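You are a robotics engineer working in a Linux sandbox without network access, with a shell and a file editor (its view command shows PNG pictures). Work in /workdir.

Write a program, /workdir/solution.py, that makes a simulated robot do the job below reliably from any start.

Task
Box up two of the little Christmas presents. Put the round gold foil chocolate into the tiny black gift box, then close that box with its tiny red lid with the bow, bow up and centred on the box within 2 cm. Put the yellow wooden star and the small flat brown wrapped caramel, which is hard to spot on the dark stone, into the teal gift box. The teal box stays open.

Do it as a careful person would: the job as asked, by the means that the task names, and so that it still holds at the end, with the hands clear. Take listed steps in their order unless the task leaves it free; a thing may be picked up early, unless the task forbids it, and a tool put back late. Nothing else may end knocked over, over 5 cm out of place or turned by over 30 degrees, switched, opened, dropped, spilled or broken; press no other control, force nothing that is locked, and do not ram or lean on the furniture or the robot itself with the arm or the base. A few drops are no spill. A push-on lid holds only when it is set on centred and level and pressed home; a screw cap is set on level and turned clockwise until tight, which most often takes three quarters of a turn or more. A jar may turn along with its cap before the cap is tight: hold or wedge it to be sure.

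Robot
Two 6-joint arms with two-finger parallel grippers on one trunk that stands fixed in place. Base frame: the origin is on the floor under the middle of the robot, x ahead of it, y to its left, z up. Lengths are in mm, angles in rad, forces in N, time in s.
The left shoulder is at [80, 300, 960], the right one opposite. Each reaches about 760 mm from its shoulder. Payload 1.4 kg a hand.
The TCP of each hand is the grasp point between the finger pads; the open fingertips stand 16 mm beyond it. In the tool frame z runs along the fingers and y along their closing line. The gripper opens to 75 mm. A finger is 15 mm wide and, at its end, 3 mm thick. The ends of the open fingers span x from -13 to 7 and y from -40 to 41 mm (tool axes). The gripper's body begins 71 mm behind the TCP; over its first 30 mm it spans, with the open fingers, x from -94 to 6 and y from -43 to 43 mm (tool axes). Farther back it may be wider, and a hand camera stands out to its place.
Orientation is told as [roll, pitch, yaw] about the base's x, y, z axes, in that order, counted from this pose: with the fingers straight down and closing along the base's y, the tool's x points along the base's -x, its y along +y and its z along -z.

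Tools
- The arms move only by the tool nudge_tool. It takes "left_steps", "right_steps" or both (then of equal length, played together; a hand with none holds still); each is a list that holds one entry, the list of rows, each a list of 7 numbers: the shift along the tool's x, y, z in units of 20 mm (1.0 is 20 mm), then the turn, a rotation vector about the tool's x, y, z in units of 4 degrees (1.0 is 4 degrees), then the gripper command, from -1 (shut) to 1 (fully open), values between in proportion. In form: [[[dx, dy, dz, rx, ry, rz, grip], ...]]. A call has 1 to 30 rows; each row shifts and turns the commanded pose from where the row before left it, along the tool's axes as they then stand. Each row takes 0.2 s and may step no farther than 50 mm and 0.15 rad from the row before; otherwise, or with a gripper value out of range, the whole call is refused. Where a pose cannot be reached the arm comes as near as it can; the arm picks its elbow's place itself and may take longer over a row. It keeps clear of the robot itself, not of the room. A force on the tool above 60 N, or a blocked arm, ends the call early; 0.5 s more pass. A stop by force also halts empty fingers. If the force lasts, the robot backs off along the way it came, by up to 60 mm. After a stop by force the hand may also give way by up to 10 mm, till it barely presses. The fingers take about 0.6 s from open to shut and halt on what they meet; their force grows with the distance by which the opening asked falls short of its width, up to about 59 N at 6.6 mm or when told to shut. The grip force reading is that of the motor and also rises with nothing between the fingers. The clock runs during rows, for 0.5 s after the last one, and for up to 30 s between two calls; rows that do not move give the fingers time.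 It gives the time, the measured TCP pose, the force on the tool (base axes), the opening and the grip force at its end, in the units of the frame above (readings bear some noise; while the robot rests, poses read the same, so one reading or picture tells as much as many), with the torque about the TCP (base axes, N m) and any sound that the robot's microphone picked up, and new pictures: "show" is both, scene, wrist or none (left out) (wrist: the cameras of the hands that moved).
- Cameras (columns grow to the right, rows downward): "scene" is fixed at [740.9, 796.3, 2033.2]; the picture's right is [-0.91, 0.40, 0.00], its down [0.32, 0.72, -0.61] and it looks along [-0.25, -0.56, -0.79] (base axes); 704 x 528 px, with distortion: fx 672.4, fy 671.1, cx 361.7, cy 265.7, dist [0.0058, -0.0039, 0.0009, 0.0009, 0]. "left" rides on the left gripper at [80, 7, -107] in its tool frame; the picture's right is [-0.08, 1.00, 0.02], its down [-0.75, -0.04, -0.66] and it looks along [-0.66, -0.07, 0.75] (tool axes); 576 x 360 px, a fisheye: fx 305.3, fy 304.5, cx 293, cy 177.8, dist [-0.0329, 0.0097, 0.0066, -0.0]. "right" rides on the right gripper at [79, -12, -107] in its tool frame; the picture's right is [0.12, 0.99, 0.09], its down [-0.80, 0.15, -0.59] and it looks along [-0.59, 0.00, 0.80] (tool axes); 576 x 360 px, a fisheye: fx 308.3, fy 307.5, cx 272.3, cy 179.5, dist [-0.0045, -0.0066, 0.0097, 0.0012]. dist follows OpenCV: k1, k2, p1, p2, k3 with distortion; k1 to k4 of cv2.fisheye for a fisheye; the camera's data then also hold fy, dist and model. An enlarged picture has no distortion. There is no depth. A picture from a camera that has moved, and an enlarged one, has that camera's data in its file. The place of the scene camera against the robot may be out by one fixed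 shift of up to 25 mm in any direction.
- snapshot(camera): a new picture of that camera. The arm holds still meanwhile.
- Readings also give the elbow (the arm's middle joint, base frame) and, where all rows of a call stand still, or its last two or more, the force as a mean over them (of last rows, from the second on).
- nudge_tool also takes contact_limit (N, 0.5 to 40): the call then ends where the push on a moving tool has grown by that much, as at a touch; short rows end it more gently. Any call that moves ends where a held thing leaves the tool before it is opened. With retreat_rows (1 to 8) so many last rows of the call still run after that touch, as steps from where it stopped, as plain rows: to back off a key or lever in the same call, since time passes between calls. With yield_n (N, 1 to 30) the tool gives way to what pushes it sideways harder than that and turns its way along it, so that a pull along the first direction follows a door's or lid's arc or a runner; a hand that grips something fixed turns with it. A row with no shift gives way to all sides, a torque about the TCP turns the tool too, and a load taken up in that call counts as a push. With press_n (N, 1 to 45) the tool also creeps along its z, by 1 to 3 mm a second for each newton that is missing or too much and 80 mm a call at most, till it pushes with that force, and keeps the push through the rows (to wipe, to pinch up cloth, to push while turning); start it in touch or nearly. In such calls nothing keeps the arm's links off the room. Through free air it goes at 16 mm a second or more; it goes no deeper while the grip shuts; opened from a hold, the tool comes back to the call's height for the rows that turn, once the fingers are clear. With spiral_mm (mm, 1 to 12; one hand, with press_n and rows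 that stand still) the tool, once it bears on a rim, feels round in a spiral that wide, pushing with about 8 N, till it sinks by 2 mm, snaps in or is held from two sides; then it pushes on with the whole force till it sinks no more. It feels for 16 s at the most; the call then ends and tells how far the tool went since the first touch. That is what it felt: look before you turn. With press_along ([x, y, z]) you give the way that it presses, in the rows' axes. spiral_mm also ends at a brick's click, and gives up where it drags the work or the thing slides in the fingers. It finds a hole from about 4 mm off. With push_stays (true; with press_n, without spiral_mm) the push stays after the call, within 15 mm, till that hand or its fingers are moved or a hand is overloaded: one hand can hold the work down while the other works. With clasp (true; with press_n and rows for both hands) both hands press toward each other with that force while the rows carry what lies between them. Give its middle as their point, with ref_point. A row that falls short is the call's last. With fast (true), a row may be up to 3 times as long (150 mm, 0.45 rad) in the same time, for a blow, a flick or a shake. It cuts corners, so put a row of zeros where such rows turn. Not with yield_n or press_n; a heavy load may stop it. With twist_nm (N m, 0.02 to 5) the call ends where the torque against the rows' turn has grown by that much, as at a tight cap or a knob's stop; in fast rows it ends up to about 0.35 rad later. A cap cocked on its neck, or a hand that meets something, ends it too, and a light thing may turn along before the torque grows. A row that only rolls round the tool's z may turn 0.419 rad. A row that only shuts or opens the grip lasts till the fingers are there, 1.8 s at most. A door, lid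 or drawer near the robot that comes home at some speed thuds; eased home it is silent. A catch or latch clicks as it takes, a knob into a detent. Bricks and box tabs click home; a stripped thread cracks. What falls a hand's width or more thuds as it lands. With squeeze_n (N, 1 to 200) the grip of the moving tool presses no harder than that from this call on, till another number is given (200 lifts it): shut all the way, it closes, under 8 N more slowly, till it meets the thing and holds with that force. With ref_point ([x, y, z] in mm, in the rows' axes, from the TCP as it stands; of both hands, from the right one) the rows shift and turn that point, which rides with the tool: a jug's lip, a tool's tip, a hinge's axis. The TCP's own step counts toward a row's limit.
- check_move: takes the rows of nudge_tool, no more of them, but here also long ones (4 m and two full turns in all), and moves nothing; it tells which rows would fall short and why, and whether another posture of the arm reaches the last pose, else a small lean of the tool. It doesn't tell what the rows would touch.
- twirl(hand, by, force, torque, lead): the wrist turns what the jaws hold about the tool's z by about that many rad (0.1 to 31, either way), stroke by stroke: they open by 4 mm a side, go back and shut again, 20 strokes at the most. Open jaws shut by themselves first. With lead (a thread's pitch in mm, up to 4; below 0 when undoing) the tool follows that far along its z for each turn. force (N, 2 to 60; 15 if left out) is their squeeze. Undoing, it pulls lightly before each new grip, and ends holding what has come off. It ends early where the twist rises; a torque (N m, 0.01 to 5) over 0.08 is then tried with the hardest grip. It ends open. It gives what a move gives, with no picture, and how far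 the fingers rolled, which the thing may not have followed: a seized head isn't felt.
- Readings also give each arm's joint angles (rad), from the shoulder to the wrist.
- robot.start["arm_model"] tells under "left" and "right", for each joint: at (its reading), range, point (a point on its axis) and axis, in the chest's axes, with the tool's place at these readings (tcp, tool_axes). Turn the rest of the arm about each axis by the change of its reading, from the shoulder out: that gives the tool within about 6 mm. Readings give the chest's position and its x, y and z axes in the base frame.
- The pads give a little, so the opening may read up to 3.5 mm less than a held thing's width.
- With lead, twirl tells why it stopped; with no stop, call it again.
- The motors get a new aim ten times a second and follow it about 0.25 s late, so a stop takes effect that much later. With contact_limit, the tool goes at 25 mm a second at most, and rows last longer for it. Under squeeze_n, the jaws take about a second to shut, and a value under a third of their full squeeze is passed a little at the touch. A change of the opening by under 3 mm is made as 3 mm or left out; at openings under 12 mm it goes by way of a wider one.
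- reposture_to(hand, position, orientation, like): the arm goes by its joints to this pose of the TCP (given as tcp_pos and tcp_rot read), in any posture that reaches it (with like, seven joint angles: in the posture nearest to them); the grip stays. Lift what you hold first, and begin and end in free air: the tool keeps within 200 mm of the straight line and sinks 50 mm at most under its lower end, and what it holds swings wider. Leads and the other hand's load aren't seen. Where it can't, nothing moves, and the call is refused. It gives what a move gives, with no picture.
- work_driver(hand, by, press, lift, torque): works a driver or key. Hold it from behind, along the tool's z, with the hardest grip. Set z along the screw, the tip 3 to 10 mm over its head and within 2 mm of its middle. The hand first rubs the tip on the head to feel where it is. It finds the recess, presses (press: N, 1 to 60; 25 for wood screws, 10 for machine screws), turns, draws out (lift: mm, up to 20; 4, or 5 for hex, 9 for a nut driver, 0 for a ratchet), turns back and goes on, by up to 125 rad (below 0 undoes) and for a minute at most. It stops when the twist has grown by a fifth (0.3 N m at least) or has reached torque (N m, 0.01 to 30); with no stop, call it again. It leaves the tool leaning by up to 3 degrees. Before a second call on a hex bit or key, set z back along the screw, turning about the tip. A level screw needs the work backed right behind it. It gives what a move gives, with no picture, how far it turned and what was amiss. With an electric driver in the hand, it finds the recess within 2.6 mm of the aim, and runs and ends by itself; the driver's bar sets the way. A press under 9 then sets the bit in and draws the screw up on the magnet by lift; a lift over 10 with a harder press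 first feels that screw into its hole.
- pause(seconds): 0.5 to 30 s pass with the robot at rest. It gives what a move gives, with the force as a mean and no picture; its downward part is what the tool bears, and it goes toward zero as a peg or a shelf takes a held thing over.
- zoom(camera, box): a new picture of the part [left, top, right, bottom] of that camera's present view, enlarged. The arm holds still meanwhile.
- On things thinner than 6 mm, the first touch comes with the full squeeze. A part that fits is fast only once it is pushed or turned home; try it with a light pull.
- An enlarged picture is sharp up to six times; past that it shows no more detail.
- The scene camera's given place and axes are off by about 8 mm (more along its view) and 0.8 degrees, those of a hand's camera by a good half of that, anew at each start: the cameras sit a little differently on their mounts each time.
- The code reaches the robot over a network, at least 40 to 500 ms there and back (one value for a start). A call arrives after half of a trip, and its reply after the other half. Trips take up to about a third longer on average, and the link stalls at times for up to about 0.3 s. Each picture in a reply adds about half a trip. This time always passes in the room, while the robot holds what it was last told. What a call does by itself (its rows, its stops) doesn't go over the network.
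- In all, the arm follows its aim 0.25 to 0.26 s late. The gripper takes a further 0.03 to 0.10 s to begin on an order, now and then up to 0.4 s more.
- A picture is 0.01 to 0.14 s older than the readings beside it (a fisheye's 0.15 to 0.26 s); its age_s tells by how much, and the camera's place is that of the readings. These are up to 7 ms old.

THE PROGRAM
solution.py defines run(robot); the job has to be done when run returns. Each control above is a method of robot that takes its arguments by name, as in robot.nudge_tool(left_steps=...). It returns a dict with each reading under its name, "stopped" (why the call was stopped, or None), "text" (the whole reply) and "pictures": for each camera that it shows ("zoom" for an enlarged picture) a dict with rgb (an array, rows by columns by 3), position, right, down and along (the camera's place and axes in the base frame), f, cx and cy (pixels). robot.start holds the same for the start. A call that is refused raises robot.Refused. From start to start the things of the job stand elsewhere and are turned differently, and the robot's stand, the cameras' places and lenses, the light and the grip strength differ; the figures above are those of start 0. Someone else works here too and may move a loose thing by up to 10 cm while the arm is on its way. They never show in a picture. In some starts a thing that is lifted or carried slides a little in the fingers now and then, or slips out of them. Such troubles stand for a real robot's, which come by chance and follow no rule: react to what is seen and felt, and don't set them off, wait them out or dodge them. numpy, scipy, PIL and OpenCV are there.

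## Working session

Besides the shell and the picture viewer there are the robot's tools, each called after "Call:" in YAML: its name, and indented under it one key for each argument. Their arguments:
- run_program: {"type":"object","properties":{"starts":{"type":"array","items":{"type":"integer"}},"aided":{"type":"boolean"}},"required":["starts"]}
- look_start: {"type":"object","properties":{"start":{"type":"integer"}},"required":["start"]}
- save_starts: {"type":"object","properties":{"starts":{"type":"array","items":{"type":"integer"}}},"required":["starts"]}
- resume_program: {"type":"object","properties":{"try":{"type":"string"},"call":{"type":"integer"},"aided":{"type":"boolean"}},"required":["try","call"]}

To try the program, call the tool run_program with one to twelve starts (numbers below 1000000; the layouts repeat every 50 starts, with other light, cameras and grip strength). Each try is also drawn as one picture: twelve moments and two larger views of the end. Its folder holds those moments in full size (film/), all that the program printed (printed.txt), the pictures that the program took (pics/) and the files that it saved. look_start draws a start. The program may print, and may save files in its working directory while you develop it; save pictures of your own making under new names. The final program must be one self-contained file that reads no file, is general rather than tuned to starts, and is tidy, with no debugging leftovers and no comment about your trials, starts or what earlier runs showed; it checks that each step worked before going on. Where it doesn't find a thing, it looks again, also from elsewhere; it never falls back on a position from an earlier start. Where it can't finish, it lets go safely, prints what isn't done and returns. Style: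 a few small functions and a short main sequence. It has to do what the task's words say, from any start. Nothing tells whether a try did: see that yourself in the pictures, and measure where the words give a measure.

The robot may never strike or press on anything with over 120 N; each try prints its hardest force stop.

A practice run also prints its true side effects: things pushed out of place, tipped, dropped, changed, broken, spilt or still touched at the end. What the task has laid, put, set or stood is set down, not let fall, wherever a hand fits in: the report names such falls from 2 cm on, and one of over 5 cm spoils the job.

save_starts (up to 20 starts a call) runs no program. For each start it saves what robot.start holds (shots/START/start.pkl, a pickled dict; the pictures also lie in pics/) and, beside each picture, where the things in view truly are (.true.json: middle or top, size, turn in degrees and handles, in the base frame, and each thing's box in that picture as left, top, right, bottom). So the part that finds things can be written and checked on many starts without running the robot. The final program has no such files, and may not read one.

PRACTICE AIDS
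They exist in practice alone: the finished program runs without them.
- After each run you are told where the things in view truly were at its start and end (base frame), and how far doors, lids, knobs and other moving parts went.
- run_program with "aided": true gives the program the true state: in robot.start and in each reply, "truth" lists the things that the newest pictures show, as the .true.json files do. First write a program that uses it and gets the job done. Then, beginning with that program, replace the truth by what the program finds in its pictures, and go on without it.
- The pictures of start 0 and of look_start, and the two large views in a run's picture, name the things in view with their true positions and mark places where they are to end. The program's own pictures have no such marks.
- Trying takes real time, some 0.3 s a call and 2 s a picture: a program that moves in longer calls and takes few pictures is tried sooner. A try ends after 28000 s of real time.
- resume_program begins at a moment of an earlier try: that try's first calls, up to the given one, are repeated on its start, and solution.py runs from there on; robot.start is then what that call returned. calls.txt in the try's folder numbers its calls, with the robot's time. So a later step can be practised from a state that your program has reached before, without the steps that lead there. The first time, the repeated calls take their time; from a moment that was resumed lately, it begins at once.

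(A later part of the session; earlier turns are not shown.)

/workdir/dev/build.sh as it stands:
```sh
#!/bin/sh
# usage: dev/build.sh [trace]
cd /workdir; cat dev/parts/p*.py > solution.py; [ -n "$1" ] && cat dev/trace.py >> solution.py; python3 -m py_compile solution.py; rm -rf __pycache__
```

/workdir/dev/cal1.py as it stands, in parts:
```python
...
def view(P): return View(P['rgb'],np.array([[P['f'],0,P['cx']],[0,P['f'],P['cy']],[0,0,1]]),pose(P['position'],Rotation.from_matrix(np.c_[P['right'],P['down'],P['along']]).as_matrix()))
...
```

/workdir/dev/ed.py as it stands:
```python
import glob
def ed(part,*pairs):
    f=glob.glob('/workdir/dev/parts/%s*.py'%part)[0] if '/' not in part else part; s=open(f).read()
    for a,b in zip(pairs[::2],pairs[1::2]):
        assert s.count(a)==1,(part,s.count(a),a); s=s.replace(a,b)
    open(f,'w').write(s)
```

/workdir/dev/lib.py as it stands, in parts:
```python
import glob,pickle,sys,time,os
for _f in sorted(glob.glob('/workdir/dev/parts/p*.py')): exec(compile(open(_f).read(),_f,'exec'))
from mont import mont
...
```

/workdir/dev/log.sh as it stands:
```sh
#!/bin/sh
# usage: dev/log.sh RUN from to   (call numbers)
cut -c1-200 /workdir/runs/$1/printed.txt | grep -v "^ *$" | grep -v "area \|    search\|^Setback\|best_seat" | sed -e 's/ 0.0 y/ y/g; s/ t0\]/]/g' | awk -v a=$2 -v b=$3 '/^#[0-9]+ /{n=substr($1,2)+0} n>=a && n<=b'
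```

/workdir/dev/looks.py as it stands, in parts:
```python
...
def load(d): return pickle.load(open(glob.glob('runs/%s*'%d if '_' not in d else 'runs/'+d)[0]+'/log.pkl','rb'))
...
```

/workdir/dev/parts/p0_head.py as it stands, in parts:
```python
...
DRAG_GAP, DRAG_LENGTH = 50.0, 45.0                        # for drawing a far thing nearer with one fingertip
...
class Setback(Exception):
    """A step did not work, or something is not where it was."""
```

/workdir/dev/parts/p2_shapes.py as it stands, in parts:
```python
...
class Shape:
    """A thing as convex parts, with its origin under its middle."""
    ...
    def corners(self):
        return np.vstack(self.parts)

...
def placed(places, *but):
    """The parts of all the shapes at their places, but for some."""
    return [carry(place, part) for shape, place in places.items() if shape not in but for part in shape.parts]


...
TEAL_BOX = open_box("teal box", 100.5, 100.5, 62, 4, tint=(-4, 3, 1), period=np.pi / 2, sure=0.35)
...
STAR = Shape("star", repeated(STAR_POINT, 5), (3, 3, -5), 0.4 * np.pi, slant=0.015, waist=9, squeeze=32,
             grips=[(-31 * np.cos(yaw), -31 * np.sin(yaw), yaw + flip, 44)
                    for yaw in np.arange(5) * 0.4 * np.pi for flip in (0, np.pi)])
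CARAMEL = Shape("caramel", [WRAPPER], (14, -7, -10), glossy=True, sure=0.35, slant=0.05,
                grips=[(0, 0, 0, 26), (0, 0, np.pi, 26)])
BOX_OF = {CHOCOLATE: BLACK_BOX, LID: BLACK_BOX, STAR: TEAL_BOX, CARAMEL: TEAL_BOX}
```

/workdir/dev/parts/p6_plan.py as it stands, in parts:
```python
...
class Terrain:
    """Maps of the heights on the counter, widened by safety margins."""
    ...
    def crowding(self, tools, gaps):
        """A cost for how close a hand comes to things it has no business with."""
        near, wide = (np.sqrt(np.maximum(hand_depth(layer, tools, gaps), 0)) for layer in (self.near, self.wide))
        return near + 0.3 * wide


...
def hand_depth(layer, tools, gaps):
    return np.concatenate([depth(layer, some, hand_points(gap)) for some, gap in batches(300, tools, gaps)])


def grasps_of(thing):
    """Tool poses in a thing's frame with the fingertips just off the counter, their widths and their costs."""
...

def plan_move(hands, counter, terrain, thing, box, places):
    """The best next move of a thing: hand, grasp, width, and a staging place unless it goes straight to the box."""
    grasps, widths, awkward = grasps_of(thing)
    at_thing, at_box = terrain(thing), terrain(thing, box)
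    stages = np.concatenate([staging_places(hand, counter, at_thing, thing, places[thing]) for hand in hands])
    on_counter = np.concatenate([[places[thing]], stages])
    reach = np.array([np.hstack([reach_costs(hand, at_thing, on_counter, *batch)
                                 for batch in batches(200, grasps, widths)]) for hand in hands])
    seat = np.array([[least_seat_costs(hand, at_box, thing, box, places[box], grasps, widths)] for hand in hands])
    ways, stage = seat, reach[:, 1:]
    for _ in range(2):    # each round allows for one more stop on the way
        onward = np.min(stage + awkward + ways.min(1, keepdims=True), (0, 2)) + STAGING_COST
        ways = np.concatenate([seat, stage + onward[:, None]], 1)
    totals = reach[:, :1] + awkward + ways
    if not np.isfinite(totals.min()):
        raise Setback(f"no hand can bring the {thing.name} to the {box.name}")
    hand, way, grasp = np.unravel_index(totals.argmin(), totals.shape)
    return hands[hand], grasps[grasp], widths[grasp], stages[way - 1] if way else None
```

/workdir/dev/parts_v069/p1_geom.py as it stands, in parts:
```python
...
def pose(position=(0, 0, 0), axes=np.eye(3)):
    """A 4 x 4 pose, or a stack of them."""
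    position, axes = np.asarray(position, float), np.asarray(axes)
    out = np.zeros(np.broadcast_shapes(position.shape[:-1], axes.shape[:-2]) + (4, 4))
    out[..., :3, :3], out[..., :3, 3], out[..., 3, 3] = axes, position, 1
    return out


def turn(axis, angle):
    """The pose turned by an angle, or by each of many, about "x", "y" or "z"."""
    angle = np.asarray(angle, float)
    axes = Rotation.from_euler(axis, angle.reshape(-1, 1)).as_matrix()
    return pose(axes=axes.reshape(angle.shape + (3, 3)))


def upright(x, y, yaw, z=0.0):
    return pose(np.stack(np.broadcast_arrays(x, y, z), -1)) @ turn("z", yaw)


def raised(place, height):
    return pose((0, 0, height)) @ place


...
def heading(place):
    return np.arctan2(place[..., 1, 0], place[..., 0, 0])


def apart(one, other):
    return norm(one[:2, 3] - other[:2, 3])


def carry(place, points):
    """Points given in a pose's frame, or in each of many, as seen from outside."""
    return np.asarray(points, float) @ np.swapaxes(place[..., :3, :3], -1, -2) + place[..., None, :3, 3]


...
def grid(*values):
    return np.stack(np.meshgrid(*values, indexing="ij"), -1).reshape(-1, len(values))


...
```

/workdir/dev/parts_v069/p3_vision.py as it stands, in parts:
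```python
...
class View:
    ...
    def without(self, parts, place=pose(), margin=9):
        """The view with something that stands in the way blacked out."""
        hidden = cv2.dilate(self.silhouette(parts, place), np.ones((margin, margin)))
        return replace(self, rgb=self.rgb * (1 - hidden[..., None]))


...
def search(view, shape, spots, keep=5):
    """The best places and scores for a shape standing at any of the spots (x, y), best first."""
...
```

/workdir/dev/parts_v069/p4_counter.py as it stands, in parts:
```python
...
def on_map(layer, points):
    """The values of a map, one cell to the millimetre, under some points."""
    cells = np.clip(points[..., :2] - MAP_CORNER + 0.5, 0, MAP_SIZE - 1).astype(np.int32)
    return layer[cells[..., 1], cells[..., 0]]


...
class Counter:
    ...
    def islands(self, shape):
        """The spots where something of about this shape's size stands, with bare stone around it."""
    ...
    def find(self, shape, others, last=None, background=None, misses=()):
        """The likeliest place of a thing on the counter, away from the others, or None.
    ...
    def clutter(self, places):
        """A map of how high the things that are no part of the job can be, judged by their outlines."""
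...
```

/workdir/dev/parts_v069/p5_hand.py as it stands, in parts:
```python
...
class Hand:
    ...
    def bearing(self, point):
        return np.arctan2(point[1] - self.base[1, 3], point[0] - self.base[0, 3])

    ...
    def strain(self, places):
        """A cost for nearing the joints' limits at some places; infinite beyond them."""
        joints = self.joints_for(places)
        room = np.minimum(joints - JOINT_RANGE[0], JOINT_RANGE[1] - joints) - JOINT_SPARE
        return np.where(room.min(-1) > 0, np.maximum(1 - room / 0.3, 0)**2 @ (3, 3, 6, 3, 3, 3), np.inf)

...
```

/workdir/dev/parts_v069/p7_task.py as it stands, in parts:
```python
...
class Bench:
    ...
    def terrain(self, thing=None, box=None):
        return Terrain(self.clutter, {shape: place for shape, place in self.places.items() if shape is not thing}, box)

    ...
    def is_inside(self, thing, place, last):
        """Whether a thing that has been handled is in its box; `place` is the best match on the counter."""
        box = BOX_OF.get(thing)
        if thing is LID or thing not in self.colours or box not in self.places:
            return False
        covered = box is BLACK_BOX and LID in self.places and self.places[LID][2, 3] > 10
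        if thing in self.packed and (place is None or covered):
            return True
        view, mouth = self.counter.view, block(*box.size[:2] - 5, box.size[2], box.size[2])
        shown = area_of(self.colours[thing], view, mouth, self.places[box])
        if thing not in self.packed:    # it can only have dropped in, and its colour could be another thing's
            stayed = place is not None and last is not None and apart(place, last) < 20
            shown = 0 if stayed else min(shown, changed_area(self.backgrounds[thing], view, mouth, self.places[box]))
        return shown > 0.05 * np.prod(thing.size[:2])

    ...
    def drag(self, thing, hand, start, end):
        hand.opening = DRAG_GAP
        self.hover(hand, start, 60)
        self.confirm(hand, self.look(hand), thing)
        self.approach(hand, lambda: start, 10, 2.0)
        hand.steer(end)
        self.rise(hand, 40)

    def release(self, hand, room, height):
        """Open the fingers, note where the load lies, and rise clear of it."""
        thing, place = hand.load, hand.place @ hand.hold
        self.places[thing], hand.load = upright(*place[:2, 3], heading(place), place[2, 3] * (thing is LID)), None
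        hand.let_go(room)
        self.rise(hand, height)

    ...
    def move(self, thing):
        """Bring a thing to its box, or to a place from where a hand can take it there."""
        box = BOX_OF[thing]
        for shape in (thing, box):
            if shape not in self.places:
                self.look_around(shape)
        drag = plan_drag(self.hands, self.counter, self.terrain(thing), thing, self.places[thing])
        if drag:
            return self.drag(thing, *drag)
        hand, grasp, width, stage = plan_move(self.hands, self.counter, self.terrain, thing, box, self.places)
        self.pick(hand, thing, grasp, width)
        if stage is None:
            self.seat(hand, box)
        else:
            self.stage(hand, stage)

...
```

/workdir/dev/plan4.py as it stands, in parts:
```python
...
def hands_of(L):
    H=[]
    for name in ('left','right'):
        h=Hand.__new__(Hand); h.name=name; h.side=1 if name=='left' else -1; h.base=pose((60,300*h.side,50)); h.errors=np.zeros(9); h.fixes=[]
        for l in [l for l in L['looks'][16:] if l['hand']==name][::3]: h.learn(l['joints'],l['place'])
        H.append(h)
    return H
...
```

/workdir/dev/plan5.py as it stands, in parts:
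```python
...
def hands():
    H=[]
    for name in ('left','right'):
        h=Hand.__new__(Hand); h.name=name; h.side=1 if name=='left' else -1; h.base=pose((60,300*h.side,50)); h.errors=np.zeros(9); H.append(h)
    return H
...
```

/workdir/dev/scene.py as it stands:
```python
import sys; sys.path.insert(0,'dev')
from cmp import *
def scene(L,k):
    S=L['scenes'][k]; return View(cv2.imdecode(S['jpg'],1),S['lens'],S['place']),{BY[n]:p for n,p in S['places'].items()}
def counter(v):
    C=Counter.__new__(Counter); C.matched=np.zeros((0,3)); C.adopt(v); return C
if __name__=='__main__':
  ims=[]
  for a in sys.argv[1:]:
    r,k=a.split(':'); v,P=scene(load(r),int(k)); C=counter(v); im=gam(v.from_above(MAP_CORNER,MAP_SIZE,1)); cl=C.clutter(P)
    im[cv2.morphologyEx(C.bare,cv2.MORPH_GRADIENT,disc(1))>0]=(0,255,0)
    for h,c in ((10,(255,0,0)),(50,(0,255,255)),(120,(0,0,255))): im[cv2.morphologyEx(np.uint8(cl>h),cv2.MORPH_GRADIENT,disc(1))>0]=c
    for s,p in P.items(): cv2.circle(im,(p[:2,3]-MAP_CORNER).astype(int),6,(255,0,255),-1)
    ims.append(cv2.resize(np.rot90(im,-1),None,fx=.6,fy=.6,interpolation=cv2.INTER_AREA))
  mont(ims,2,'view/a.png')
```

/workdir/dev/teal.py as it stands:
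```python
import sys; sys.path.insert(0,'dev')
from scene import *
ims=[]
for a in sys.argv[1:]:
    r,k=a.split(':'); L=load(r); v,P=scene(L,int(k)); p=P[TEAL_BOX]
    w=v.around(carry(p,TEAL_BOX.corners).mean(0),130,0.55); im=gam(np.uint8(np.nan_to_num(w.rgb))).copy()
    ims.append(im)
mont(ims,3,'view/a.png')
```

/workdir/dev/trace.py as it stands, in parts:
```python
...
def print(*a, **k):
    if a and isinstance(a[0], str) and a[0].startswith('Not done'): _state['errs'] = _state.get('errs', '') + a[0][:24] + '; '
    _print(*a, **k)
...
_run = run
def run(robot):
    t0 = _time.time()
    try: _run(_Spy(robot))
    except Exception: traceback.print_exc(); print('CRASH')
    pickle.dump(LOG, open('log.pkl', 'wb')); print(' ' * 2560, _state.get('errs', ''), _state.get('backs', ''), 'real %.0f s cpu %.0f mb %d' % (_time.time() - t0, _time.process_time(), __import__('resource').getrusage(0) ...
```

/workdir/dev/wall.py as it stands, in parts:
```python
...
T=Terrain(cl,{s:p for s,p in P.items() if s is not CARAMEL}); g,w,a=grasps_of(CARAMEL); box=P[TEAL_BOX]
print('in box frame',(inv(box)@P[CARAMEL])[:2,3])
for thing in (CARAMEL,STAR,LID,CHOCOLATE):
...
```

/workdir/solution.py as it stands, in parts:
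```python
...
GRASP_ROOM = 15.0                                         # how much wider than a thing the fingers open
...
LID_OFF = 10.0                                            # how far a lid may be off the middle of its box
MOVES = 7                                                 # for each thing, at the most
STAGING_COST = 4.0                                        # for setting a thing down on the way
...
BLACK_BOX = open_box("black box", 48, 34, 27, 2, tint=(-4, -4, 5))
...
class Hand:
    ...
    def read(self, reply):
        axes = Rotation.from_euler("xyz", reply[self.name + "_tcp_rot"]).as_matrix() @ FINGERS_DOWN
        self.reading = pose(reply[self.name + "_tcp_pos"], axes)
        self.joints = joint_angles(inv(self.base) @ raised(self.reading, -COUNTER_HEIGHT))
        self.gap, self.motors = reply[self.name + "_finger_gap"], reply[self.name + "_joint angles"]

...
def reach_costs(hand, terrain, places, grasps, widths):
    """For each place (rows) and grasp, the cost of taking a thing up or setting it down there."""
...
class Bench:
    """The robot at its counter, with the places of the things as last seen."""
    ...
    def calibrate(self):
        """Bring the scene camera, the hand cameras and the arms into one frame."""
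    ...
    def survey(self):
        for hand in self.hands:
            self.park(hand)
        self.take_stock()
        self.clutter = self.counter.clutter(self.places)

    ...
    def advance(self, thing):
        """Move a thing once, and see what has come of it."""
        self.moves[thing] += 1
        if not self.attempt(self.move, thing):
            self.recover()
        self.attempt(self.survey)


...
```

Call:
run_program:
  starts: [118,268,322,276,269,264]

```text
start 118: the program ran to its end; ended at 738 s after 457 calls; force stops 0; side effects: wrapped caramel was let fall 2 cm into its place; picture: runs/071_start118/film.png
truly, at the start (base frame, mm): foil chocolate middle [616.0, 96.0, 923.0], turned -103.0 degrees; small gift box middle [524.0, -42.0, 928.0], turned 74.0 degrees; lid with a bow middle [536.0, 260.0, 924.0], turned 177.0 degrees; wooden star middle [648.0, -329.0, 923.0], turned -24.0 degrees; gift box middle [718.0, 260.0, 946.0], turned 150.0 degrees; wrapped caramel middle [516.0, 91.0, 924.0], turned 157.0 degrees; box lid middle [632.0, -557.0, 936.0], turned -147.0 degrees; front packing tape middle [763.0, -233.0, 1000.0], turned -88.0 degrees; mug middle [784.0, 373.0, 964.0], turned -88.0 degrees; teaspoon middle [846.0, 205.0, 920.0], turned -154.0 degrees; top kitchen chest drawer middle [764.0, 65.0, 782.0], slid to 0.0 (shut 0.0, open 585.0)
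truly, at the end (base frame, mm): foil chocolate middle [524.0, -43.0, 927.0], turned -82.0 degrees; small gift box middle [524.0, -42.0, 928.0], turned 74.0 degrees; lid with a bow middle [525.0, -42.0, 949.0], turned 74.0 degrees; wooden star middle [657.0, 311.0, 942.0], turned -144.0 degrees; gift box middle [718.0, 260.0, 946.0], turned 150.0 degrees; wrapped caramel middle [716.0, 259.0, 928.0], turned 106.0 degrees
truly, parts that move: top kitchen chest drawer slides from 0 (shut) to 585 (open) mm: 0 at the start, 0 to 0 on the way, 0 at the end; second kitchen chest drawer slides from 0 (shut) to 585 (open) mm: 0 at the start, 0 to 0 on the way, 0 at the end
                                                                                                                                                                                                                                                                                                                                                                                                                                                                                                                                                                                                                                                                                                                                                                                                                                                                                                                                                                                                                                                                                                                                                                                                                                                                                                                                                                                                                                                                                                                                                                                                                                                                                                                                                                                        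                                                                                                                                                                                                                                                                                                                                                                                                                                                                                                                                                              Not done: the star is no;  #283 the star has left the fingers; #315 the star is nowhere to be seen; #344 the star is nowhere to be seen; #373 the star is nowhere to be seen; #402 the star is nowhere to be seen;  real 915 s cpu 122 mb 352

start 268: the program ran to its end; ended at 843 s after 561 calls; force stops 0; side effects: none; picture: runs/071_start268/film.png
truly, at the start (base frame, mm): foil chocolate middle [616.0, 96.0, 923.0], turned -103.0 degrees; small gift box middle [524.0, -42.0, 928.0], turned 74.0 degrees; lid with a bow middle [536.0, 260.0, 924.0], turned 177.0 degrees; wooden star middle [648.0, -329.0, 923.0], turned -24.0 degrees; gift box middle [718.0, 260.0, 946.0], turned 150.0 degrees; wrapped caramel middle [516.0, 91.0, 924.0], turned 157.0 degrees; box lid middle [632.0, -557.0, 936.0], turned -147.0 degrees; front packing tape middle [763.0, -233.0, 1000.0], turned -88.0 degrees; mug middle [784.0, 373.0, 964.0], turned -88.0 degrees; teaspoon middle [846.0, 205.0, 920.0], turned -154.0 degrees; top kitchen chest drawer middle [764.0, 65.0, 782.0], slid to 0.0 (shut 0.0, open 585.0)
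truly, at the end (base frame, mm): foil chocolate middle [524.0, -42.0, 927.0], turned -93.0 degrees; small gift box middle [524.0, -41.0, 928.0], turned 74.0 degrees; lid with a bow middle [523.0, -41.0, 951.0], turned -103.0 degrees; wooden star middle [720.0, 265.0, 927.0], turned -49.0 degrees; gift box middle [718.0, 261.0, 946.0], turned 150.0 degrees; wrapped caramel middle [715.0, 260.0, 944.0], turned 109.0 degrees; box lid middle [632.0, -557.0, 936.0], turned -147.0 degrees
truly, parts that move: top kitchen chest drawer slides from 0 (shut) to 585 (open) mm: 0 at the start, 0 to 0 on the way, 0 at the end; second kitchen chest drawer slides from 0 (shut) to 585 (open) mm: 0 at the start, 0 to 0 on the way, 0 at the end
                                                                                                                                                                                                                                                                                                                                                                                                                                                                                                                                                                                                                                                                                                                                                                                                                                                                                                                                                                                                                                                                                                                                                                                                                                                                                                                                                                                                                                                                                                                                                                                                                                                                                                                         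                                                                                                                                                                                                                                                                                                                                                                                                                                                                                                                                                         Not done: the caramel is;  #379 the fingers do not feel the caramel; #411 the fingers do not feel the caramel; #443 the fingers do not feel the caramel; #475 the fingers do not feel the caramel; #506 the fingers do not feel the caramel; #544 the fingers do not feel the caramel;  real 993 s cpu 123 mb 348

start 322: the program ran to its end; ended at 545 s after 391 calls; force stops 0; side effects: wooden star was let fall 3 cm into its place; picture: runs/071_start322/film.png
truly, at the start (base frame, mm): foil chocolate middle [562.0, -88.0, 911.0], turned -82.0 degrees; small gift box middle [506.0, -119.0, 915.0], turned 87.0 degrees; lid with a bow middle [590.0, -250.0, 912.0], turned 21.0 degrees; wooden star middle [696.0, 254.0, 910.0], turned -8.0 degrees; gift box middle [759.0, 118.0, 933.0], turned 90.0 degrees; wrapped caramel middle [603.0, 59.0, 911.0], turned 120.0 degrees; box lid middle [553.0, -626.0, 923.0], turned -61.0 degrees; front packing tape middle [748.0, -252.0, 987.0], turned -97.0 degrees
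truly, at the end (base frame, mm): foil chocolate middle [504.0, -117.0, 915.0], turned -109.0 degrees; small gift box middle [506.0, -118.0, 915.0], turned 88.0 degrees; lid with a bow middle [506.0, -118.0, 936.0], turned 88.0 degrees; wooden star middle [746.0, 120.0, 914.0], turned 61.0 degrees; gift box middle [759.0, 118.0, 933.0], turned 90.0 degrees; wrapped caramel middle [759.0, 120.0, 931.0], turned 101.0 degrees; box lid middle [553.0, -626.0, 923.0], turned -61.0 degrees
truly, parts that move: top kitchen chest drawer slides from 0 (shut) to 585 (open) mm: 0 at the start, 0 to 0 on the way, 0 at the end; second kitchen chest drawer slides from 0 (shut) to 585 (open) mm: 0 at the start, 0 to 0 on the way, 0 at the end
                                                                                                                                                                                                                                                                                                                                                                                                                                                                                                                                                                                                                                                                                                                                                                                                                                                                                                                                                                                                                                                                                                                                                                                                                                                                                                                                                                                                                                                                                                                                                                                                                                                                                                                          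                                                                                                                                                                                                                                                                                                                                                                                                                                                                                                                                                                                                                                                                                                                                                                      #185 the star is not where it was; #304 the teal box is not where it was;  real 682 s cpu 88 mb 323

start 276: the program ran to its end; ended at 483 s after 350 calls; force stops 0; side effects: none; picture: runs/071_start276/film.png
truly, at the start (base frame, mm): foil chocolate middle [652.0, -132.0, 912.0], turned -23.0 degrees; small gift box middle [654.0, -66.0, 917.0], turned 86.0 degrees; lid with a bow middle [547.0, 390.0, 913.0], turned -30.0 degrees; wooden star middle [748.0, -356.0, 911.0], turned 127.0 degrees; gift box middle [684.0, 154.0, 934.0], turned -42.0 degrees; wrapped caramel middle [559.0, 178.0, 913.0], turned -146.0 degrees; mug middle [786.0, 406.0, 953.0], turned -163.0 degrees; box lid middle [699.0, -621.0, 924.0], turned -72.0 degrees
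truly, at the end (base frame, mm): foil chocolate middle [656.0, -66.0, 916.0], turned -22.0 degrees; small gift box middle [656.0, -67.0, 917.0], turned 87.0 degrees; lid with a bow middle [655.0, -67.0, 938.0], turned -93.0 degrees; wooden star middle [691.0, 150.0, 915.0], turned -142.0 degrees; gift box middle [685.0, 154.0, 934.0], turned -42.0 degrees; wrapped caramel middle [682.0, 154.0, 933.0], turned -85.0 degrees
truly, parts that move: top kitchen chest drawer slides from 0 (shut) to 585 (open) mm: 0 at the start, 0 to 0 on the way, 0 at the end; second kitchen chest drawer slides from 0 (shut) to 585 (open) mm: 0 at the start, 0 to 0 on the way, 0 at the end
                                                                                                                                                                                                                                                                                                                                                                                                                                                                                                                                                                                                                                                                                                                                                                                                                                                                                                                                                                                                                                                                                                                                                                                                                                                                                                                                                                                                                                                                                                                                                                                                                                                                                                                                                                                       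                                                                                                                                                                                                                                                                                                                                                                                                                                                                                                                                                                                                                                                                                                                                                                                    real 643 s cpu 88 mb 301

start 269: the program ran to its end; ended at 582 s after 404 calls; force stops 0; side effects: none; picture: runs/071_start269/film.png
truly, at the start (base frame, mm): foil chocolate middle [498.0, -40.0, 920.0], turned -50.0 degrees; small gift box middle [546.0, -321.0, 925.0], turned 10.0 degrees; lid with a bow middle [486.0, 253.0, 921.0], turned 121.0 degrees; wooden star middle [722.0, -270.0, 919.0], turned -51.0 degrees; gift box middle [696.0, 87.0, 942.0], turned -73.0 degrees; wrapped caramel middle [563.0, -42.0, 921.0], turned 144.0 degrees; front packing tape middle [775.0, -345.0, 996.0], turned -84.0 degrees; mug middle [706.0, 284.0, 960.0], turned -87.0 degrees; marker pen middle [812.0, -142.0, 920.0], turned -94.0 degrees
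truly, at the end (base frame, mm): foil chocolate middle [548.0, -316.0, 924.0], turned 81.0 degrees; small gift box middle [545.0, -318.0, 925.0], turned 9.0 degrees; lid with a bow middle [548.0, -318.0, 946.0], turned 9.0 degrees; wooden star middle [702.0, 88.0, 923.0], turned -71.0 degrees; gift box middle [697.0, 87.0, 942.0], turned -73.0 degrees; wrapped caramel middle [693.0, 82.0, 941.0], turned 70.0 degrees
truly, parts that move: top kitchen chest drawer slides from 0 (shut) to 585 (open) mm: 0 at the start, 0 to 0 on the way, 0 at the end; second kitchen chest drawer slides from 0 (shut) to 585 (open) mm: 0 at the start, 0 to 0 on the way, 0 at the end
                                                                                                                                                                                                                                                                                                                                                                                                                                                                                                                                                                                                                                                                                                                                                                                                                                                                                                                                                                                                                                                                                                                                                                                                                                                                                                                                                                                                                                                                                                                                                                                                                                                                                                                                                                                             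                                                                                                                                                                                                                                                                                                                                                                                                                                                                                                                                                                                                                                                                                                                                                                              real 768 s cpu 91 mb 312

start 264: the program ran to its end; ended at 572 s after 340 calls; force stops 0; side effects: none; picture: runs/071_start264/film.png
truly, at the start (base frame, mm): foil chocolate middle [579.0, -162.0, 910.0], turned 95.0 degrees; small gift box middle [571.0, -349.0, 915.0], turned 177.0 degrees; lid with a bow middle [710.0, -285.0, 911.0], turned -79.0 degrees; wooden star middle [558.0, 305.0, 909.0], turned 95.0 degrees; gift box middle [612.0, 148.0, 932.0], turned -32.0 degrees; wrapped caramel middle [527.0, 6.0, 911.0], turned -14.0 degrees; front packing tape middle [767.0, -348.0, 986.0], turned -90.0 degrees; mug middle [792.0, 329.0, 950.0], turned -69.0 degrees; marker pen middle [825.0, -150.0, 910.0], turned -100.0 degrees
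truly, at the end (base frame, mm): foil chocolate middle [571.0, -348.0, 914.0], turned -20.0 degrees; small gift box middle [571.0, -348.0, 915.0], turned 178.0 degrees; lid with a bow middle [571.0, -348.0, 936.0], turned 178.0 degrees; wooden star middle [610.0, 150.0, 913.0], turned 67.0 degrees; gift box middle [612.0, 148.0, 932.0], turned -32.0 degrees; wrapped caramel middle [608.0, 150.0, 931.0], turned -59.0 degrees
truly, parts that move: top kitchen chest drawer slides from 0 (shut) to 585 (open) mm: 0 at the start, 0 to 0 on the way, 0 at the end; second kitchen chest drawer slides from 0 (shut) to 585 (open) mm: 0 at the start, 0 to 0 on the way, 0 at the end
                                                                                                                                                                                                                                                                                                                                                                                                                                                                                                                                                                                                                                                                                                                                                                                                                                                                                                                                                                                                                                                                                                                                                                                                                                                                                                                                                                                                                                                                                                                                                                                                                                                                                                                                                                                     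                                                                                                                                                                                                                                                                                                                                                                                                                                                                                                                                                                                                                                                                                                                                               #240 the caramel is not where it was;  real 747 s cpu 93 mb 308
```

```bash
cd /workdir; awk '/^#3[4-6][0-9] /{p=1} /^#37[0-9] /{p=0} p' runs/071_start268/printed.txt | grep -v "look[0-9]\|search teal\|search lid\|search choc\|search black" | sed -e 's/ 0.0 y/ y/g; s/ t0\]/]/g; s/lid.*caramel/ caramel/' | cut -c1-150; echo; dev/log.sh 071_start118 255 290 | cut -c1-130; python - <<'E'
import sys; sys.path.insert(0,'dev')
from scene import *
for r in ('071_start268','071_start118'): L=load(r); print([S['n'] for S in L['scenes']], L['scenes'][-1]['colours'])
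E
python dev/teal.py 071_start268:-1 071_start118:-2
```

```text
#343 touch_down . left [683.0 310.9 51.3 y-180 t54]
#346 release . left 5 68
    grip 33.7 -> gap 33.6 force 0.0 [682.7 311.0 53.5 y-179 t54]
#351 take_stock .
    search star (([764.5 -20.9 y23] 0.235) ([485.5 50.9 y4] 0.23))
    search caramel (([760.6 -44.4 y77] 0.52) ([772.2 20.2 y87] 0.486))
      area [ 0.3 -0.6] 94
  stock teal box[689.9 310.8 y60] star*[693.4 310.7 y-33]  caramel[467.3 62.3 y89]
    plan_move (left right) . . caramel teal box . -> (left [6.7 -0.0 19.3 y-0 t41] 26 None)
#363 pick . left caramel [6.7 -0.0 19.3 y-0 t41] 26
    confirm caramel 0.893 wrist 0.31
    confirm caramel 0.852 wrist 0.03

#264 pick . left star [20.2 14.7 19.8 y-144 t35] 44
      look58 [553.2 321.6 86.5 y-121 t40] reg 90 [ 0.4 -0.2  0. ]
    confirm star () wrist 0.84
      look59 [556.6 320.3 53.1 y-124 t38] reg 74 [ 0.1  0.2 -0.4]
      look60 [556.2 320.0 46.1 y-124 t37] reg 65 [-0.3 -0.3 -0.1]
    confirm star () wrist 0.83
#271 touch_down . left [555.5 320.2 19.8 y-126 t35]
      look61 [555.8 319.8 18.5 y-126 t36] reg 29 [-0.2 -0.5 -0. ]
    grip 0.0 -> gap 43.8 force 32.2 [556.1 319.8 18.6 y-126 t36]
      look62 [553.9 319.7 49.5 y-124 t37] reg 37 [ 0.3 -0.2  0. ]
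#280 seat . left teal box
SETBACK #283 the star has left the fingers
#283 recover .
#286 take_stock .
  stock teal box[711.1 277.4 y60] lid*[515.2 -25.7 27.0 y65] black box[515.3 -24.4 y74] chocolate*[515.7 -24.5 y28] caramel[507.5 
[62, 105, 147, 190, 231, 272, 316, 363, 396, 428, 460, 492, 523, 561] {'chocolate': array([ 0.2, -0.9]), 'lid': array([ 1.4, -0.4]), 'star': array([ 0.2, -1.3]), 'caramel': array([ 0.3, -0.6])}
[59, 101, 139, 182, 222, 264, 297, 326, 355, 384, 413, 457] {'chocolate': array([ 0.2, -0.6]), 'lid': array([1.4, 0. ]), 'star': array([ 0.2, -1.2]), 'caramel': array([ 0.3, -0.5])}
```

View /workdir/view/a.png

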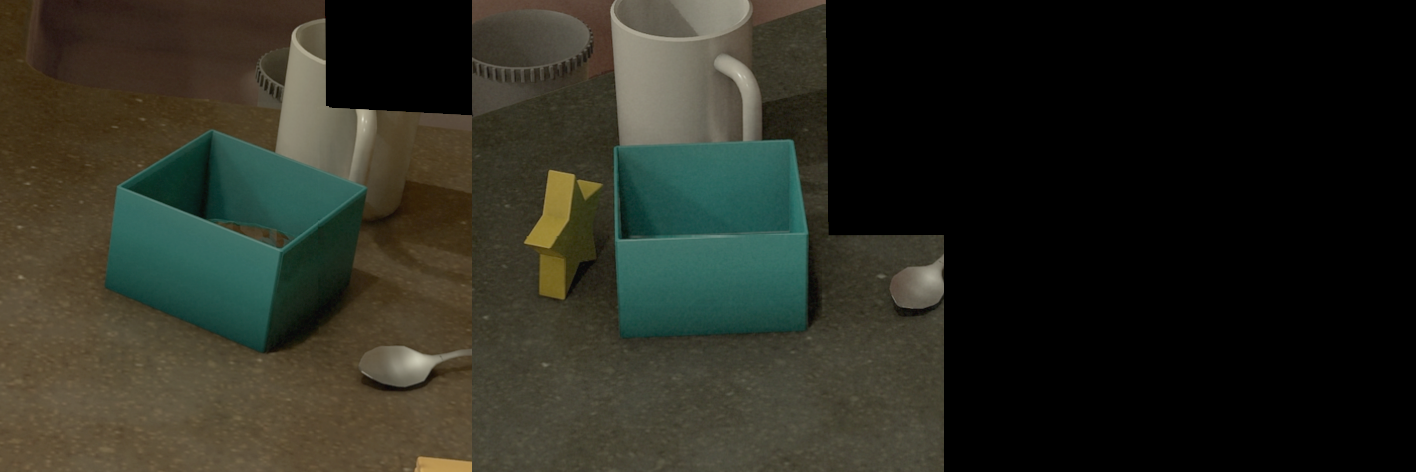

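```bash
cd /workdir && cp -r dev/parts dev/parts_v071 && python - <<'E'
import sys; sys.path.insert(0,'dev')
from ed import ed
ed('p2','''CARAMEL = Shape(''','''STANDING_STAR = Shape("standing star", placed({STAR: upright(0, 0, np.pi / 2, 31) @ turn("y", -np.pi / 2) @ pose((0, 0, -8))}),
                      STAR.tint, sure=0.55, grips=[(0, 0, 0, 16), (0, 0, np.pi, 16)])
CARAMEL = Shape(''','''placed({STAR: upright(0, 0, np.pi / 2, 31) @ turn("y", -np.pi / 2) @ pose((0, 0, -8))}),
                      STAR.tint, sure=0.55, grips''','''placed({STAR: ON_TWO_POINTS}), STAR.tint, sure=0.55,
                      grips''','''DOME = ''','''ON_TWO_POINTS = upright(0, 8, np.pi / 2, 31) @ turn("y", -np.pi / 2)
DOME = ''')
ed('p6','''def plan_move(''','''def plan_topple(hands, counter, terrain, place):
    """For a star that stands on edge: a hand, and the poses between which a fingertip tips it toward free stone."""
    grasps, _, awkward = grasps_of(STANDING_STAR)
    landing = grid([-30, 0, 30], range(20, 100, 5), [0])
    side = max((1, -1), key=lambda side: on_map(counter.bare, carry(place, side * landing)).sum())
    tools, gaps = raised(place @ grasps, 48), np.full(len(grasps), DRAG_GAP)
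    strokes = np.array([tools, pose(side * DRAG_LENGTH * place[:3, 1]) @ tools])
    costs = awkward + [hand.strain(strokes).sum(0) for hand in hands]
    for stroke_end in strokes:
        costs += np.where(hand_depth(terrain.tight, stroke_end, gaps) > 0, np.inf, terrain.crowding(stroke_end, gaps))
    if not np.isfinite(costs.min()):
        raise Setback("no hand can lay the standing star flat")
    hand, grasp = np.unravel_index(costs.argmin(), costs.shape)
    return hands[hand], *strokes[:, grasp]


def plan_move(''')
ed('p7','''        if thing in self.packed and (place is None or covered):
            return True
''','''        beside = place is not None and apart(place, self.places[box]) < box.radius + 100
        if thing in self.packed and (covered or not beside):
            return True
''','''        box = BOX_OF[thing]
        for shape in (thing, box):
''','''        box = BOX_OF[thing]
        if thing is STAR and thing not in self.places and self.topple_star():
            return
        for shape in (thing, box):
''','''    def release(self, hand''','''    def topple_star(self):
        """Lay the star flat if it has landed on edge, and tell whether it had."""
        place = self.counter.find(STANDING_STAR, self.places, background=self.backgrounds.get(STAR))
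        if place is not None:
            self.places[STANDING_STAR] = place
            self.drag(STANDING_STAR, *plan_topple(self.hands, self.counter, self.terrain(STANDING_STAR), place))
        return place is not None

    def release(self, hand''')
E
dev/build.sh t
cat > dev/top1.py <<'E'
import sys; sys.path.insert(0,'dev')
from scene import *
from plan4 import hands_of
L=load('071_start118'); H=hands_of(L); v,P=scene(L,6); C=counter(v); cl=C.clutter(P); S=STANDING_STAR
print(S.corners.min(0),S.corners.max(0),S.radius)
w=v.without(placed(P),margin=3)
for sh in (S,STAR): print([(np.round(p[:2,3]),round(np.degrees(heading(p))),round(float(s),2)) for p,s in search(w,sh,C.islands(sh),7)[:3]])
p=C.find(S,P); print('in box frame',(inv(P[TEAL_BOX])@p)[:2,3],np.degrees(heading(inv(P[TEAL_BOX])@p)))
h,a,b=plan_topple(H,C,Terrain(cl,P),p); print(h.name,a[:3,3],b[:3,3],np.degrees(np.arccos(-a[2,2])))
E
python dev/top1.py 2>&1 | tail -8
```

```text
in box frame [12. 79.] -23.642740461263188
Traceback (most recent call last):
  File "/workdir/dev/top1.py", line 9, in <module>
    h,a,b=plan_topple(H,C,Terrain(cl,P),p); print(h.name,a[:3,3],b[:3,3],np.degrees(np.arccos(-a[2,2])))
          ~~~~~~~~~~~^^^^^^^^^^^^^^^^^^^^^
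  File "/workdir/dev/parts/p6_plan.py", line 153, in plan_topple
    raise Setback("no hand can lay the standing star flat")
lib.Setback: no hand can lay the standing star flat
```

```bash
cd /workdir && sed -i '$d' dev/top1.py && cat >> dev/top1.py <<'E'
g,_,a=grasps_of(S); T=Terrain(cl,P); h=H[0]; print('heading',np.degrees(heading(p)),'bearing',np.degrees(h.bearing(p[:3,3])),len(g))
for z in (48,56):
  t=raised(p@g[::9],z); print(np.round(h.strain(t),1)); 
  for gap in (50,36): print(z,gap,np.round(hand_depth(T.tight,t,np.full(len(t),gap))))
E
python dev/top1.py 2>&1 | tail -12
```

```text
[-36.1  -8.    0.3] [36.1  8.  69. ] 37.0150006070338
[(array([649., 327.]), 36, 0.79), (array([ 754., -218.]), 30, 0.44), (array([ 757., -205.]), 34, 0.37)]
[(array([ 636., -525.]), 3, 0.29), (array([685., 368.]), 30, 0.29), (array([687., 371.]), 28, 0.28)]
in box frame [12. 79.] -23.642740461263188
heading 36.4972499110894 bearing 2.6460594248788722 216
[inf inf inf inf inf inf inf inf inf 1.7 0.  0.  inf inf inf inf inf inf inf inf inf inf inf inf]
48 50 [12. 14. 14. 12. 10.  8.  7.  6.  5.  5.  5.  4. 10. 12. 14. 14. 14. 14. 14. 11. 11. 11. 12. 12.]
48 36 [  8.   6.   4.  -3.  -7.  -9. -11. -21. -26. -31. -31. -35. -20. -14.  -6.  -6.  -2.  -1.   0.   1.   2.   3.   4.   4.]
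[inf inf inf inf inf inf inf inf inf 4.1 0.5 0.  inf inf inf inf inf inf inf inf inf inf inf inf]
56 50 [ 4.  6.  6.  4.  2.  0. -1. -2. -3. -3. -3. -4.  2.  4.  6.  6.  6.  6.  6.  3.  3.  3.  4.  4.]
56 36 [ -0.  -2.  -4. -11. -15. -17. -19. -29. -34. -39. -39. -43. -28. -22. -14. -14. -10.  -9.  -8.  -7.  -6.  -5.  -4.  -4.]
```

```bash
cd /workdir && python - <<'E'
import sys; sys.path.insert(0,'dev')
from ed import ed
ed('p6','''    tools, gaps = raised(place @ grasps, 48), np.full(len(grasps), DRAG_GAP)
    strokes = np.array([tools, pose(side * DRAG_LENGTH * place[:3, 1]) @ tools])
    costs = awkward + [hand.strain(strokes).sum(0) for hand in hands]
    for stroke_end in strokes:
        costs += np.where(hand_depth(terrain.tight, stroke_end, gaps) > 0, np.inf, terrain.crowding(stroke_end, gaps))
    if not np.isfinite(costs.min()):
        raise Setback("no hand can lay the standing star flat")
    hand, grasp = np.unravel_index(costs.argmin(), costs.shape)
    return hands[hand], *strokes[:, grasp]
''','''    stroke = place @ upright(0, [0, side * DRAG_LENGTH], 0)
    widths = np.full(len(grasps), DRAG_GAP - GRASP_ROOM)
    for height in (46, 58):
        ends = raised(stroke, height)
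        costs = awkward + [reach_costs(hand, terrain, ends, grasps, widths).sum(0) for hand in hands]
        if np.isfinite(costs.min()):
            hand, grasp = np.unravel_index(costs.argmin(), costs.shape)
            return hands[hand], *(ends @ grasps[grasp])
    raise Setback("no hand can lay the standing star flat")
''')
E
cat > dev/hres.py <<'E'
# usage: hres.py RUN scene_index PACKED,..  -> solution.py for resume_program with the state of that survey
import sys; sys.path.insert(0,'dev')
from scene import *
L=load(sys.argv[1]); S=L['scenes'][int(sys.argv[2])]; C=S['colours']
src=''.join(open(f).read() for f in sorted(glob.glob('dev/parts/p*')))
h='''

def run(robot):
    class R:
        def __getattr__(s,n): return getattr(robot,n)
    r=R(); r.start={**robot.pause(seconds=0.5),'pictures':robot.snapshot(camera='scene')['pictures']}
    BY={s.name:s for s in (*BOX_OF,TEAL_BOX,BLACK_BOX)}
    bench = Bench(r); bench.calibrate()
    bench.colours={BY[n]:np.array(c) for n,c in %r.items()}
    bench.places={BY[n]:np.array(c) for n,c in %r.items()}
    bench.backgrounds=dict.fromkeys(bench.colours,replace(bench.counter.view,rgb=0*bench.counter.view.rgb))
    bench.packed={%s}; bench.moves=dict.fromkeys(BOX_OF,3)
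    bench.survey()
    for thing in iter(bench.next_thing, None):
        bench.advance(thing)
    for thing, box in BOX_OF.items():
        if thing not in bench.packed: print('Not done', thing.name)
''' % ({n:c.tolist() for n,c in C.items()},{n:p.tolist() for n,p in S['places'].items()},sys.argv[3])
open('solution.py','w').write(src+h+open('dev/trace.py').read())
E
python dev/hres.py 071_start118 6 CHOCOLATE,LID
```

```text
(no output)
```

Call:
resume_program:
  try: "071_start118"
  call: 297

```text
start 118: the program ran to its end; ended at 739 s after 215 calls; force stops 0; side effects: none; picture: runs/072_start118/film.png
truly, at the start (base frame, mm): foil chocolate middle [616.0, 96.0, 923.0], turned -103.0 degrees; small gift box middle [524.0, -42.0, 928.0], turned 74.0 degrees; lid with a bow middle [536.0, 260.0, 924.0], turned 177.0 degrees; wooden star middle [648.0, -329.0, 923.0], turned -24.0 degrees; gift box middle [718.0, 260.0, 946.0], turned 150.0 degrees; wrapped caramel middle [516.0, 91.0, 924.0], turned 157.0 degrees; box lid middle [632.0, -557.0, 936.0], turned -147.0 degrees; front packing tape middle [763.0, -233.0, 1000.0], turned -88.0 degrees; mug middle [784.0, 373.0, 964.0], turned -88.0 degrees; teaspoon middle [846.0, 205.0, 920.0], turned -154.0 degrees; top kitchen chest drawer middle [764.0, 65.0, 782.0], slid to 0.0 (shut 0.0, open 585.0)
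truly, at the end (base frame, mm): foil chocolate middle [524.0, -43.0, 927.0], turned -82.0 degrees; small gift box middle [524.0, -42.0, 928.0], turned 74.0 degrees; lid with a bow middle [525.0, -42.0, 949.0], turned 74.0 degrees; wooden star middle [720.0, 257.0, 927.0], turned 168.0 degrees; gift box middle [720.0, 259.0, 946.0], turned 150.0 degrees; wrapped caramel middle [725.0, 266.0, 944.0], turned 88.0 degrees
truly, parts that move: top kitchen chest drawer slides from 0 (shut) to 585 (open) mm: 0 at the start, 0 to 0 on the way, 0 at the end; second kitchen chest drawer slides from 0 (shut) to 585 (open) mm: 0 at the start, 0 to 0 on the way, 0 at the end
                                                                                                                                                                                                                                                                                                                                                                                                                                                                                                                                                                                                                                                                                                                                                                                                                                                                                                                                                                                                                                                                                                                                                                                                                                                                                                                                                                                                                                                                                                                                                                                                                                                                                                                                                                                          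                                                                                                                                                                                                                                                                                                                                                                                                                                                                                                                                                                                                                                                                                                                                                                                 real 334 s cpu 52 mb 284
```

```bash
cd /workdir && dev/build.sh t; dev/log.sh 072_start118 0 300 | grep "^#\|SETBACK\|confirm st" | grep -v touch_down | cut -c1-110; grep -c "^#[0-9]* take_stock" runs/07[01]*/printed.txt | sed 's/runs.//; s/.printed.txt//' | tr '\n' ' '
```

```text
#50 take_stock .
#61 drag . standing star left [641.4 322.2 64.0 y-143 t52] [614.5 358.3 64.0 y-143 t52]
    confirm standing star () wrist 0.83
#76 take_stock .
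#87 pick . left star [-11.4 35.2 19.8 y108 t35] 44
    confirm star () wrist 0.83
    confirm star () wrist 0.81
#102 stage . left [540.0 275.0 y12]
#111 release . left 15 45
#115 take_stock .
#126 pick . left star [20.2 14.7 19.8 y-144 t35] 44
    confirm star () wrist 0.83
    confirm star () wrist 0.84
#141 seat . left teal box
#152 release . left 5 96
#157 take_stock .
#168 pick . left caramel [-6.0 0.7 19.3 y-176 t35] 26
#188 seat . left teal box
#199 release . left 5 82.1
#204 take_stock .
070_start118:12 070_start136:6 070_start150:7 070_start152:7 070_start167:8 070_start187:5 070_start202:7 070_start237:5 070_start239:9 070_start272:6 070_start280:6 070_start281:9 071_start118:12 071_start264:8 071_start268:14 071_start269:9 071_start276:8 071_start322:9 
```

```bash
cd /workdir && sed -i 's/^MOVES = 7 /MOVES = 9 /' dev/parts/p0* && dev/build.sh t && cp -r dev/parts dev/parts_v073 && grep -n "^MOVES" solution.py
```

```text
31:MOVES = 9                                                 # for each thing, at the most
```

Call:
run_program:
  starts: [268,301,303,305,307,310,311,313,316,320,323,328]

```text
start 268: the program ran to its end; ended at 696 s after 451 calls; force stops 0; side effects: none; picture: runs/073_start268/film.png
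truly, at the start (base frame, mm): foil chocolate middle [616.0, 96.0, 923.0], turned -103.0 degrees; small gift box middle [524.0, -42.0, 928.0], turned 74.0 degrees; lid with a bow middle [536.0, 260.0, 924.0], turned 177.0 degrees; wooden star middle [648.0, -329.0, 923.0], turned -24.0 degrees; gift box middle [718.0, 260.0, 946.0], turned 150.0 degrees; wrapped caramel middle [516.0, 91.0, 924.0], turned 157.0 degrees; box lid middle [632.0, -557.0, 936.0], turned -147.0 degrees; front packing tape middle [763.0, -233.0, 1000.0], turned -88.0 degrees; mug middle [784.0, 373.0, 964.0], turned -88.0 degrees; teaspoon middle [846.0, 205.0, 920.0], turned -154.0 degrees; top kitchen chest drawer middle [764.0, 65.0, 782.0], slid to 0.0 (shut 0.0, open 585.0)
truly, at the end (base frame, mm): foil chocolate middle [524.0, -42.0, 927.0], turned -97.0 degrees; small gift box middle [524.0, -41.0, 928.0], turned 74.0 degrees; lid with a bow middle [524.0, -42.0, 949.0], turned 74.0 degrees; wooden star middle [717.0, 266.0, 927.0], turned 24.0 degrees; gift box middle [718.0, 261.0, 946.0], turned 150.0 degrees; wrapped caramel middle [719.0, 258.0, 944.0], turned 107.0 degrees; box lid middle [632.0, -557.0, 936.0], turned -147.0 degrees
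truly, parts that move: top kitchen chest drawer slides from 0 (shut) to 585 (open) mm: 0 at the start, 0 to 0 on the way, 0 at the end; second kitchen chest drawer slides from 0 (shut) to 585 (open) mm: 0 at the start, 0 to 0 on the way, 0 at the end
                                                                                                                                                                                                                                                                                                                                                                                                                                                                                                                                                                                                                                                                                                                                                                                                                                                                                                                                                                                                                                                                                                                                                                                                                                                                                                                                                                                                                                                                                                                                                                                                                                                                                                                                                                                                                                                                                                                                                                                                                                                                                                                                                                                                                                    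                                                                                                                                                                                                                                                              #147 the lid is not where it was; #261 the star has left the fingers;  real 1009 s cpu 117 mb 322

start 301: the program ran to its end; ended at 414 s after 278 calls; force stops 0; side effects: none; picture: runs/073_start301/film.png
truly, at the start (base frame, mm): foil chocolate middle [714.0, -298.0, 925.0], turned -177.0 degrees; small gift box middle [603.0, -65.0, 930.0], turned 114.0 degrees; lid with a bow middle [659.0, -400.0, 926.0], turned -34.0 degrees; wooden star middle [569.0, 319.0, 924.0], turned 111.0 degrees; gift box middle [696.0, 118.0, 947.0], turned 14.0 degrees; wrapped caramel middle [525.0, 126.0, 926.0], turned -39.0 degrees; front packing tape middle [793.0, -362.0, 1001.0], turned -84.0 degrees; marker pen middle [831.0, -159.0, 925.0], turned -94.0 degrees; mug middle [738.0, 307.0, 965.0], turned -148.0 degrees
truly, at the end (base frame, mm): foil chocolate middle [604.0, -66.0, 929.0], turned -156.0 degrees; small gift box middle [603.0, -65.0, 930.0], turned 114.0 degrees; lid with a bow middle [604.0, -65.0, 953.0], turned -69.0 degrees; wooden star middle [694.0, 117.0, 928.0], turned 142.0 degrees; gift box middle [698.0, 118.0, 947.0], turned 15.0 degrees; wrapped caramel middle [704.0, 107.0, 946.0], turned -88.0 degrees
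truly, parts that move: top kitchen chest drawer slides from 0 (shut) to 585 (open) mm: 0 at the start, 0 to 0 on the way, 0 at the end; second kitchen chest drawer slides from 0 (shut) to 585 (open) mm: 0 at the start, 0 to 0 on the way, 0 at the end
                                                                                                                                                                                                                                                                                                                                                                                                                                                                                                                                                                                                                                                                                                                                                                                                                                                                                                                                                                                                                                                                                                                                                                                                                                                                                                                                                                                                                                                                                                                                                                                                                                                                                                                                                                                                                                                                                                                                                                                                                                                                                                                                                                                                                                    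                                                                                                                                                                                                                                                                                                                                      real 685 s cpu 115 mb 289

start 303: the program ran to its end; ended at 371 s after 240 calls; force stops 0; side effects: none; picture: runs/073_start303/film.png
truly, at the start (base frame, mm): foil chocolate middle [530.0, -177.0, 919.0], turned -47.0 degrees; small gift box middle [498.0, -419.0, 924.0], turned 139.0 degrees; lid with a bow middle [442.0, -177.0, 920.0], turned 48.0 degrees; wooden star middle [445.0, 259.0, 919.0], turned 51.0 degrees; gift box middle [487.0, 126.0, 942.0], turned 76.0 degrees; wrapped caramel middle [516.0, -48.0, 920.0], turned 66.0 degrees; front packing tape middle [619.0, -409.0, 996.0], turned -95.0 degrees; marker pen middle [695.0, -217.0, 919.0], turned -105.0 degrees; top kitchen chest drawer middle [657.0, -114.0, 779.0], slid to 0.0 (shut 0.0, open 585.0); mug middle [681.0, 182.0, 960.0], turned -154.0 degrees; marker cap middle [744.0, -232.0, 919.0], turned -105.0 degrees
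truly, at the end (base frame, mm): foil chocolate middle [499.0, -420.0, 923.0], turned -15.0 degrees; small gift box middle [498.0, -419.0, 924.0], turned 139.0 degrees; lid with a bow middle [499.0, -420.0, 945.0], turned -41.0 degrees; wooden star middle [486.0, 126.0, 923.0], turned 73.0 degrees; gift box middle [487.0, 126.0, 942.0], turned 76.0 degrees; wrapped caramel middle [489.0, 123.0, 940.0], turned 55.0 degrees; box lid middle [475.0, -707.0, 932.0], turned -67.0 degrees; front packing tape middle [619.0, -409.0, 996.0], turned -95.0 degrees
truly, parts that move: top kitchen chest drawer slides from 0 (shut) to 585 (open) mm: 0 at the start, 0 to 0 on the way, 0 at the end; second kitchen chest drawer slides from 0 (shut) to 585 (open) mm: 0 at the start, 0 to 0 on the way, 0 at the end
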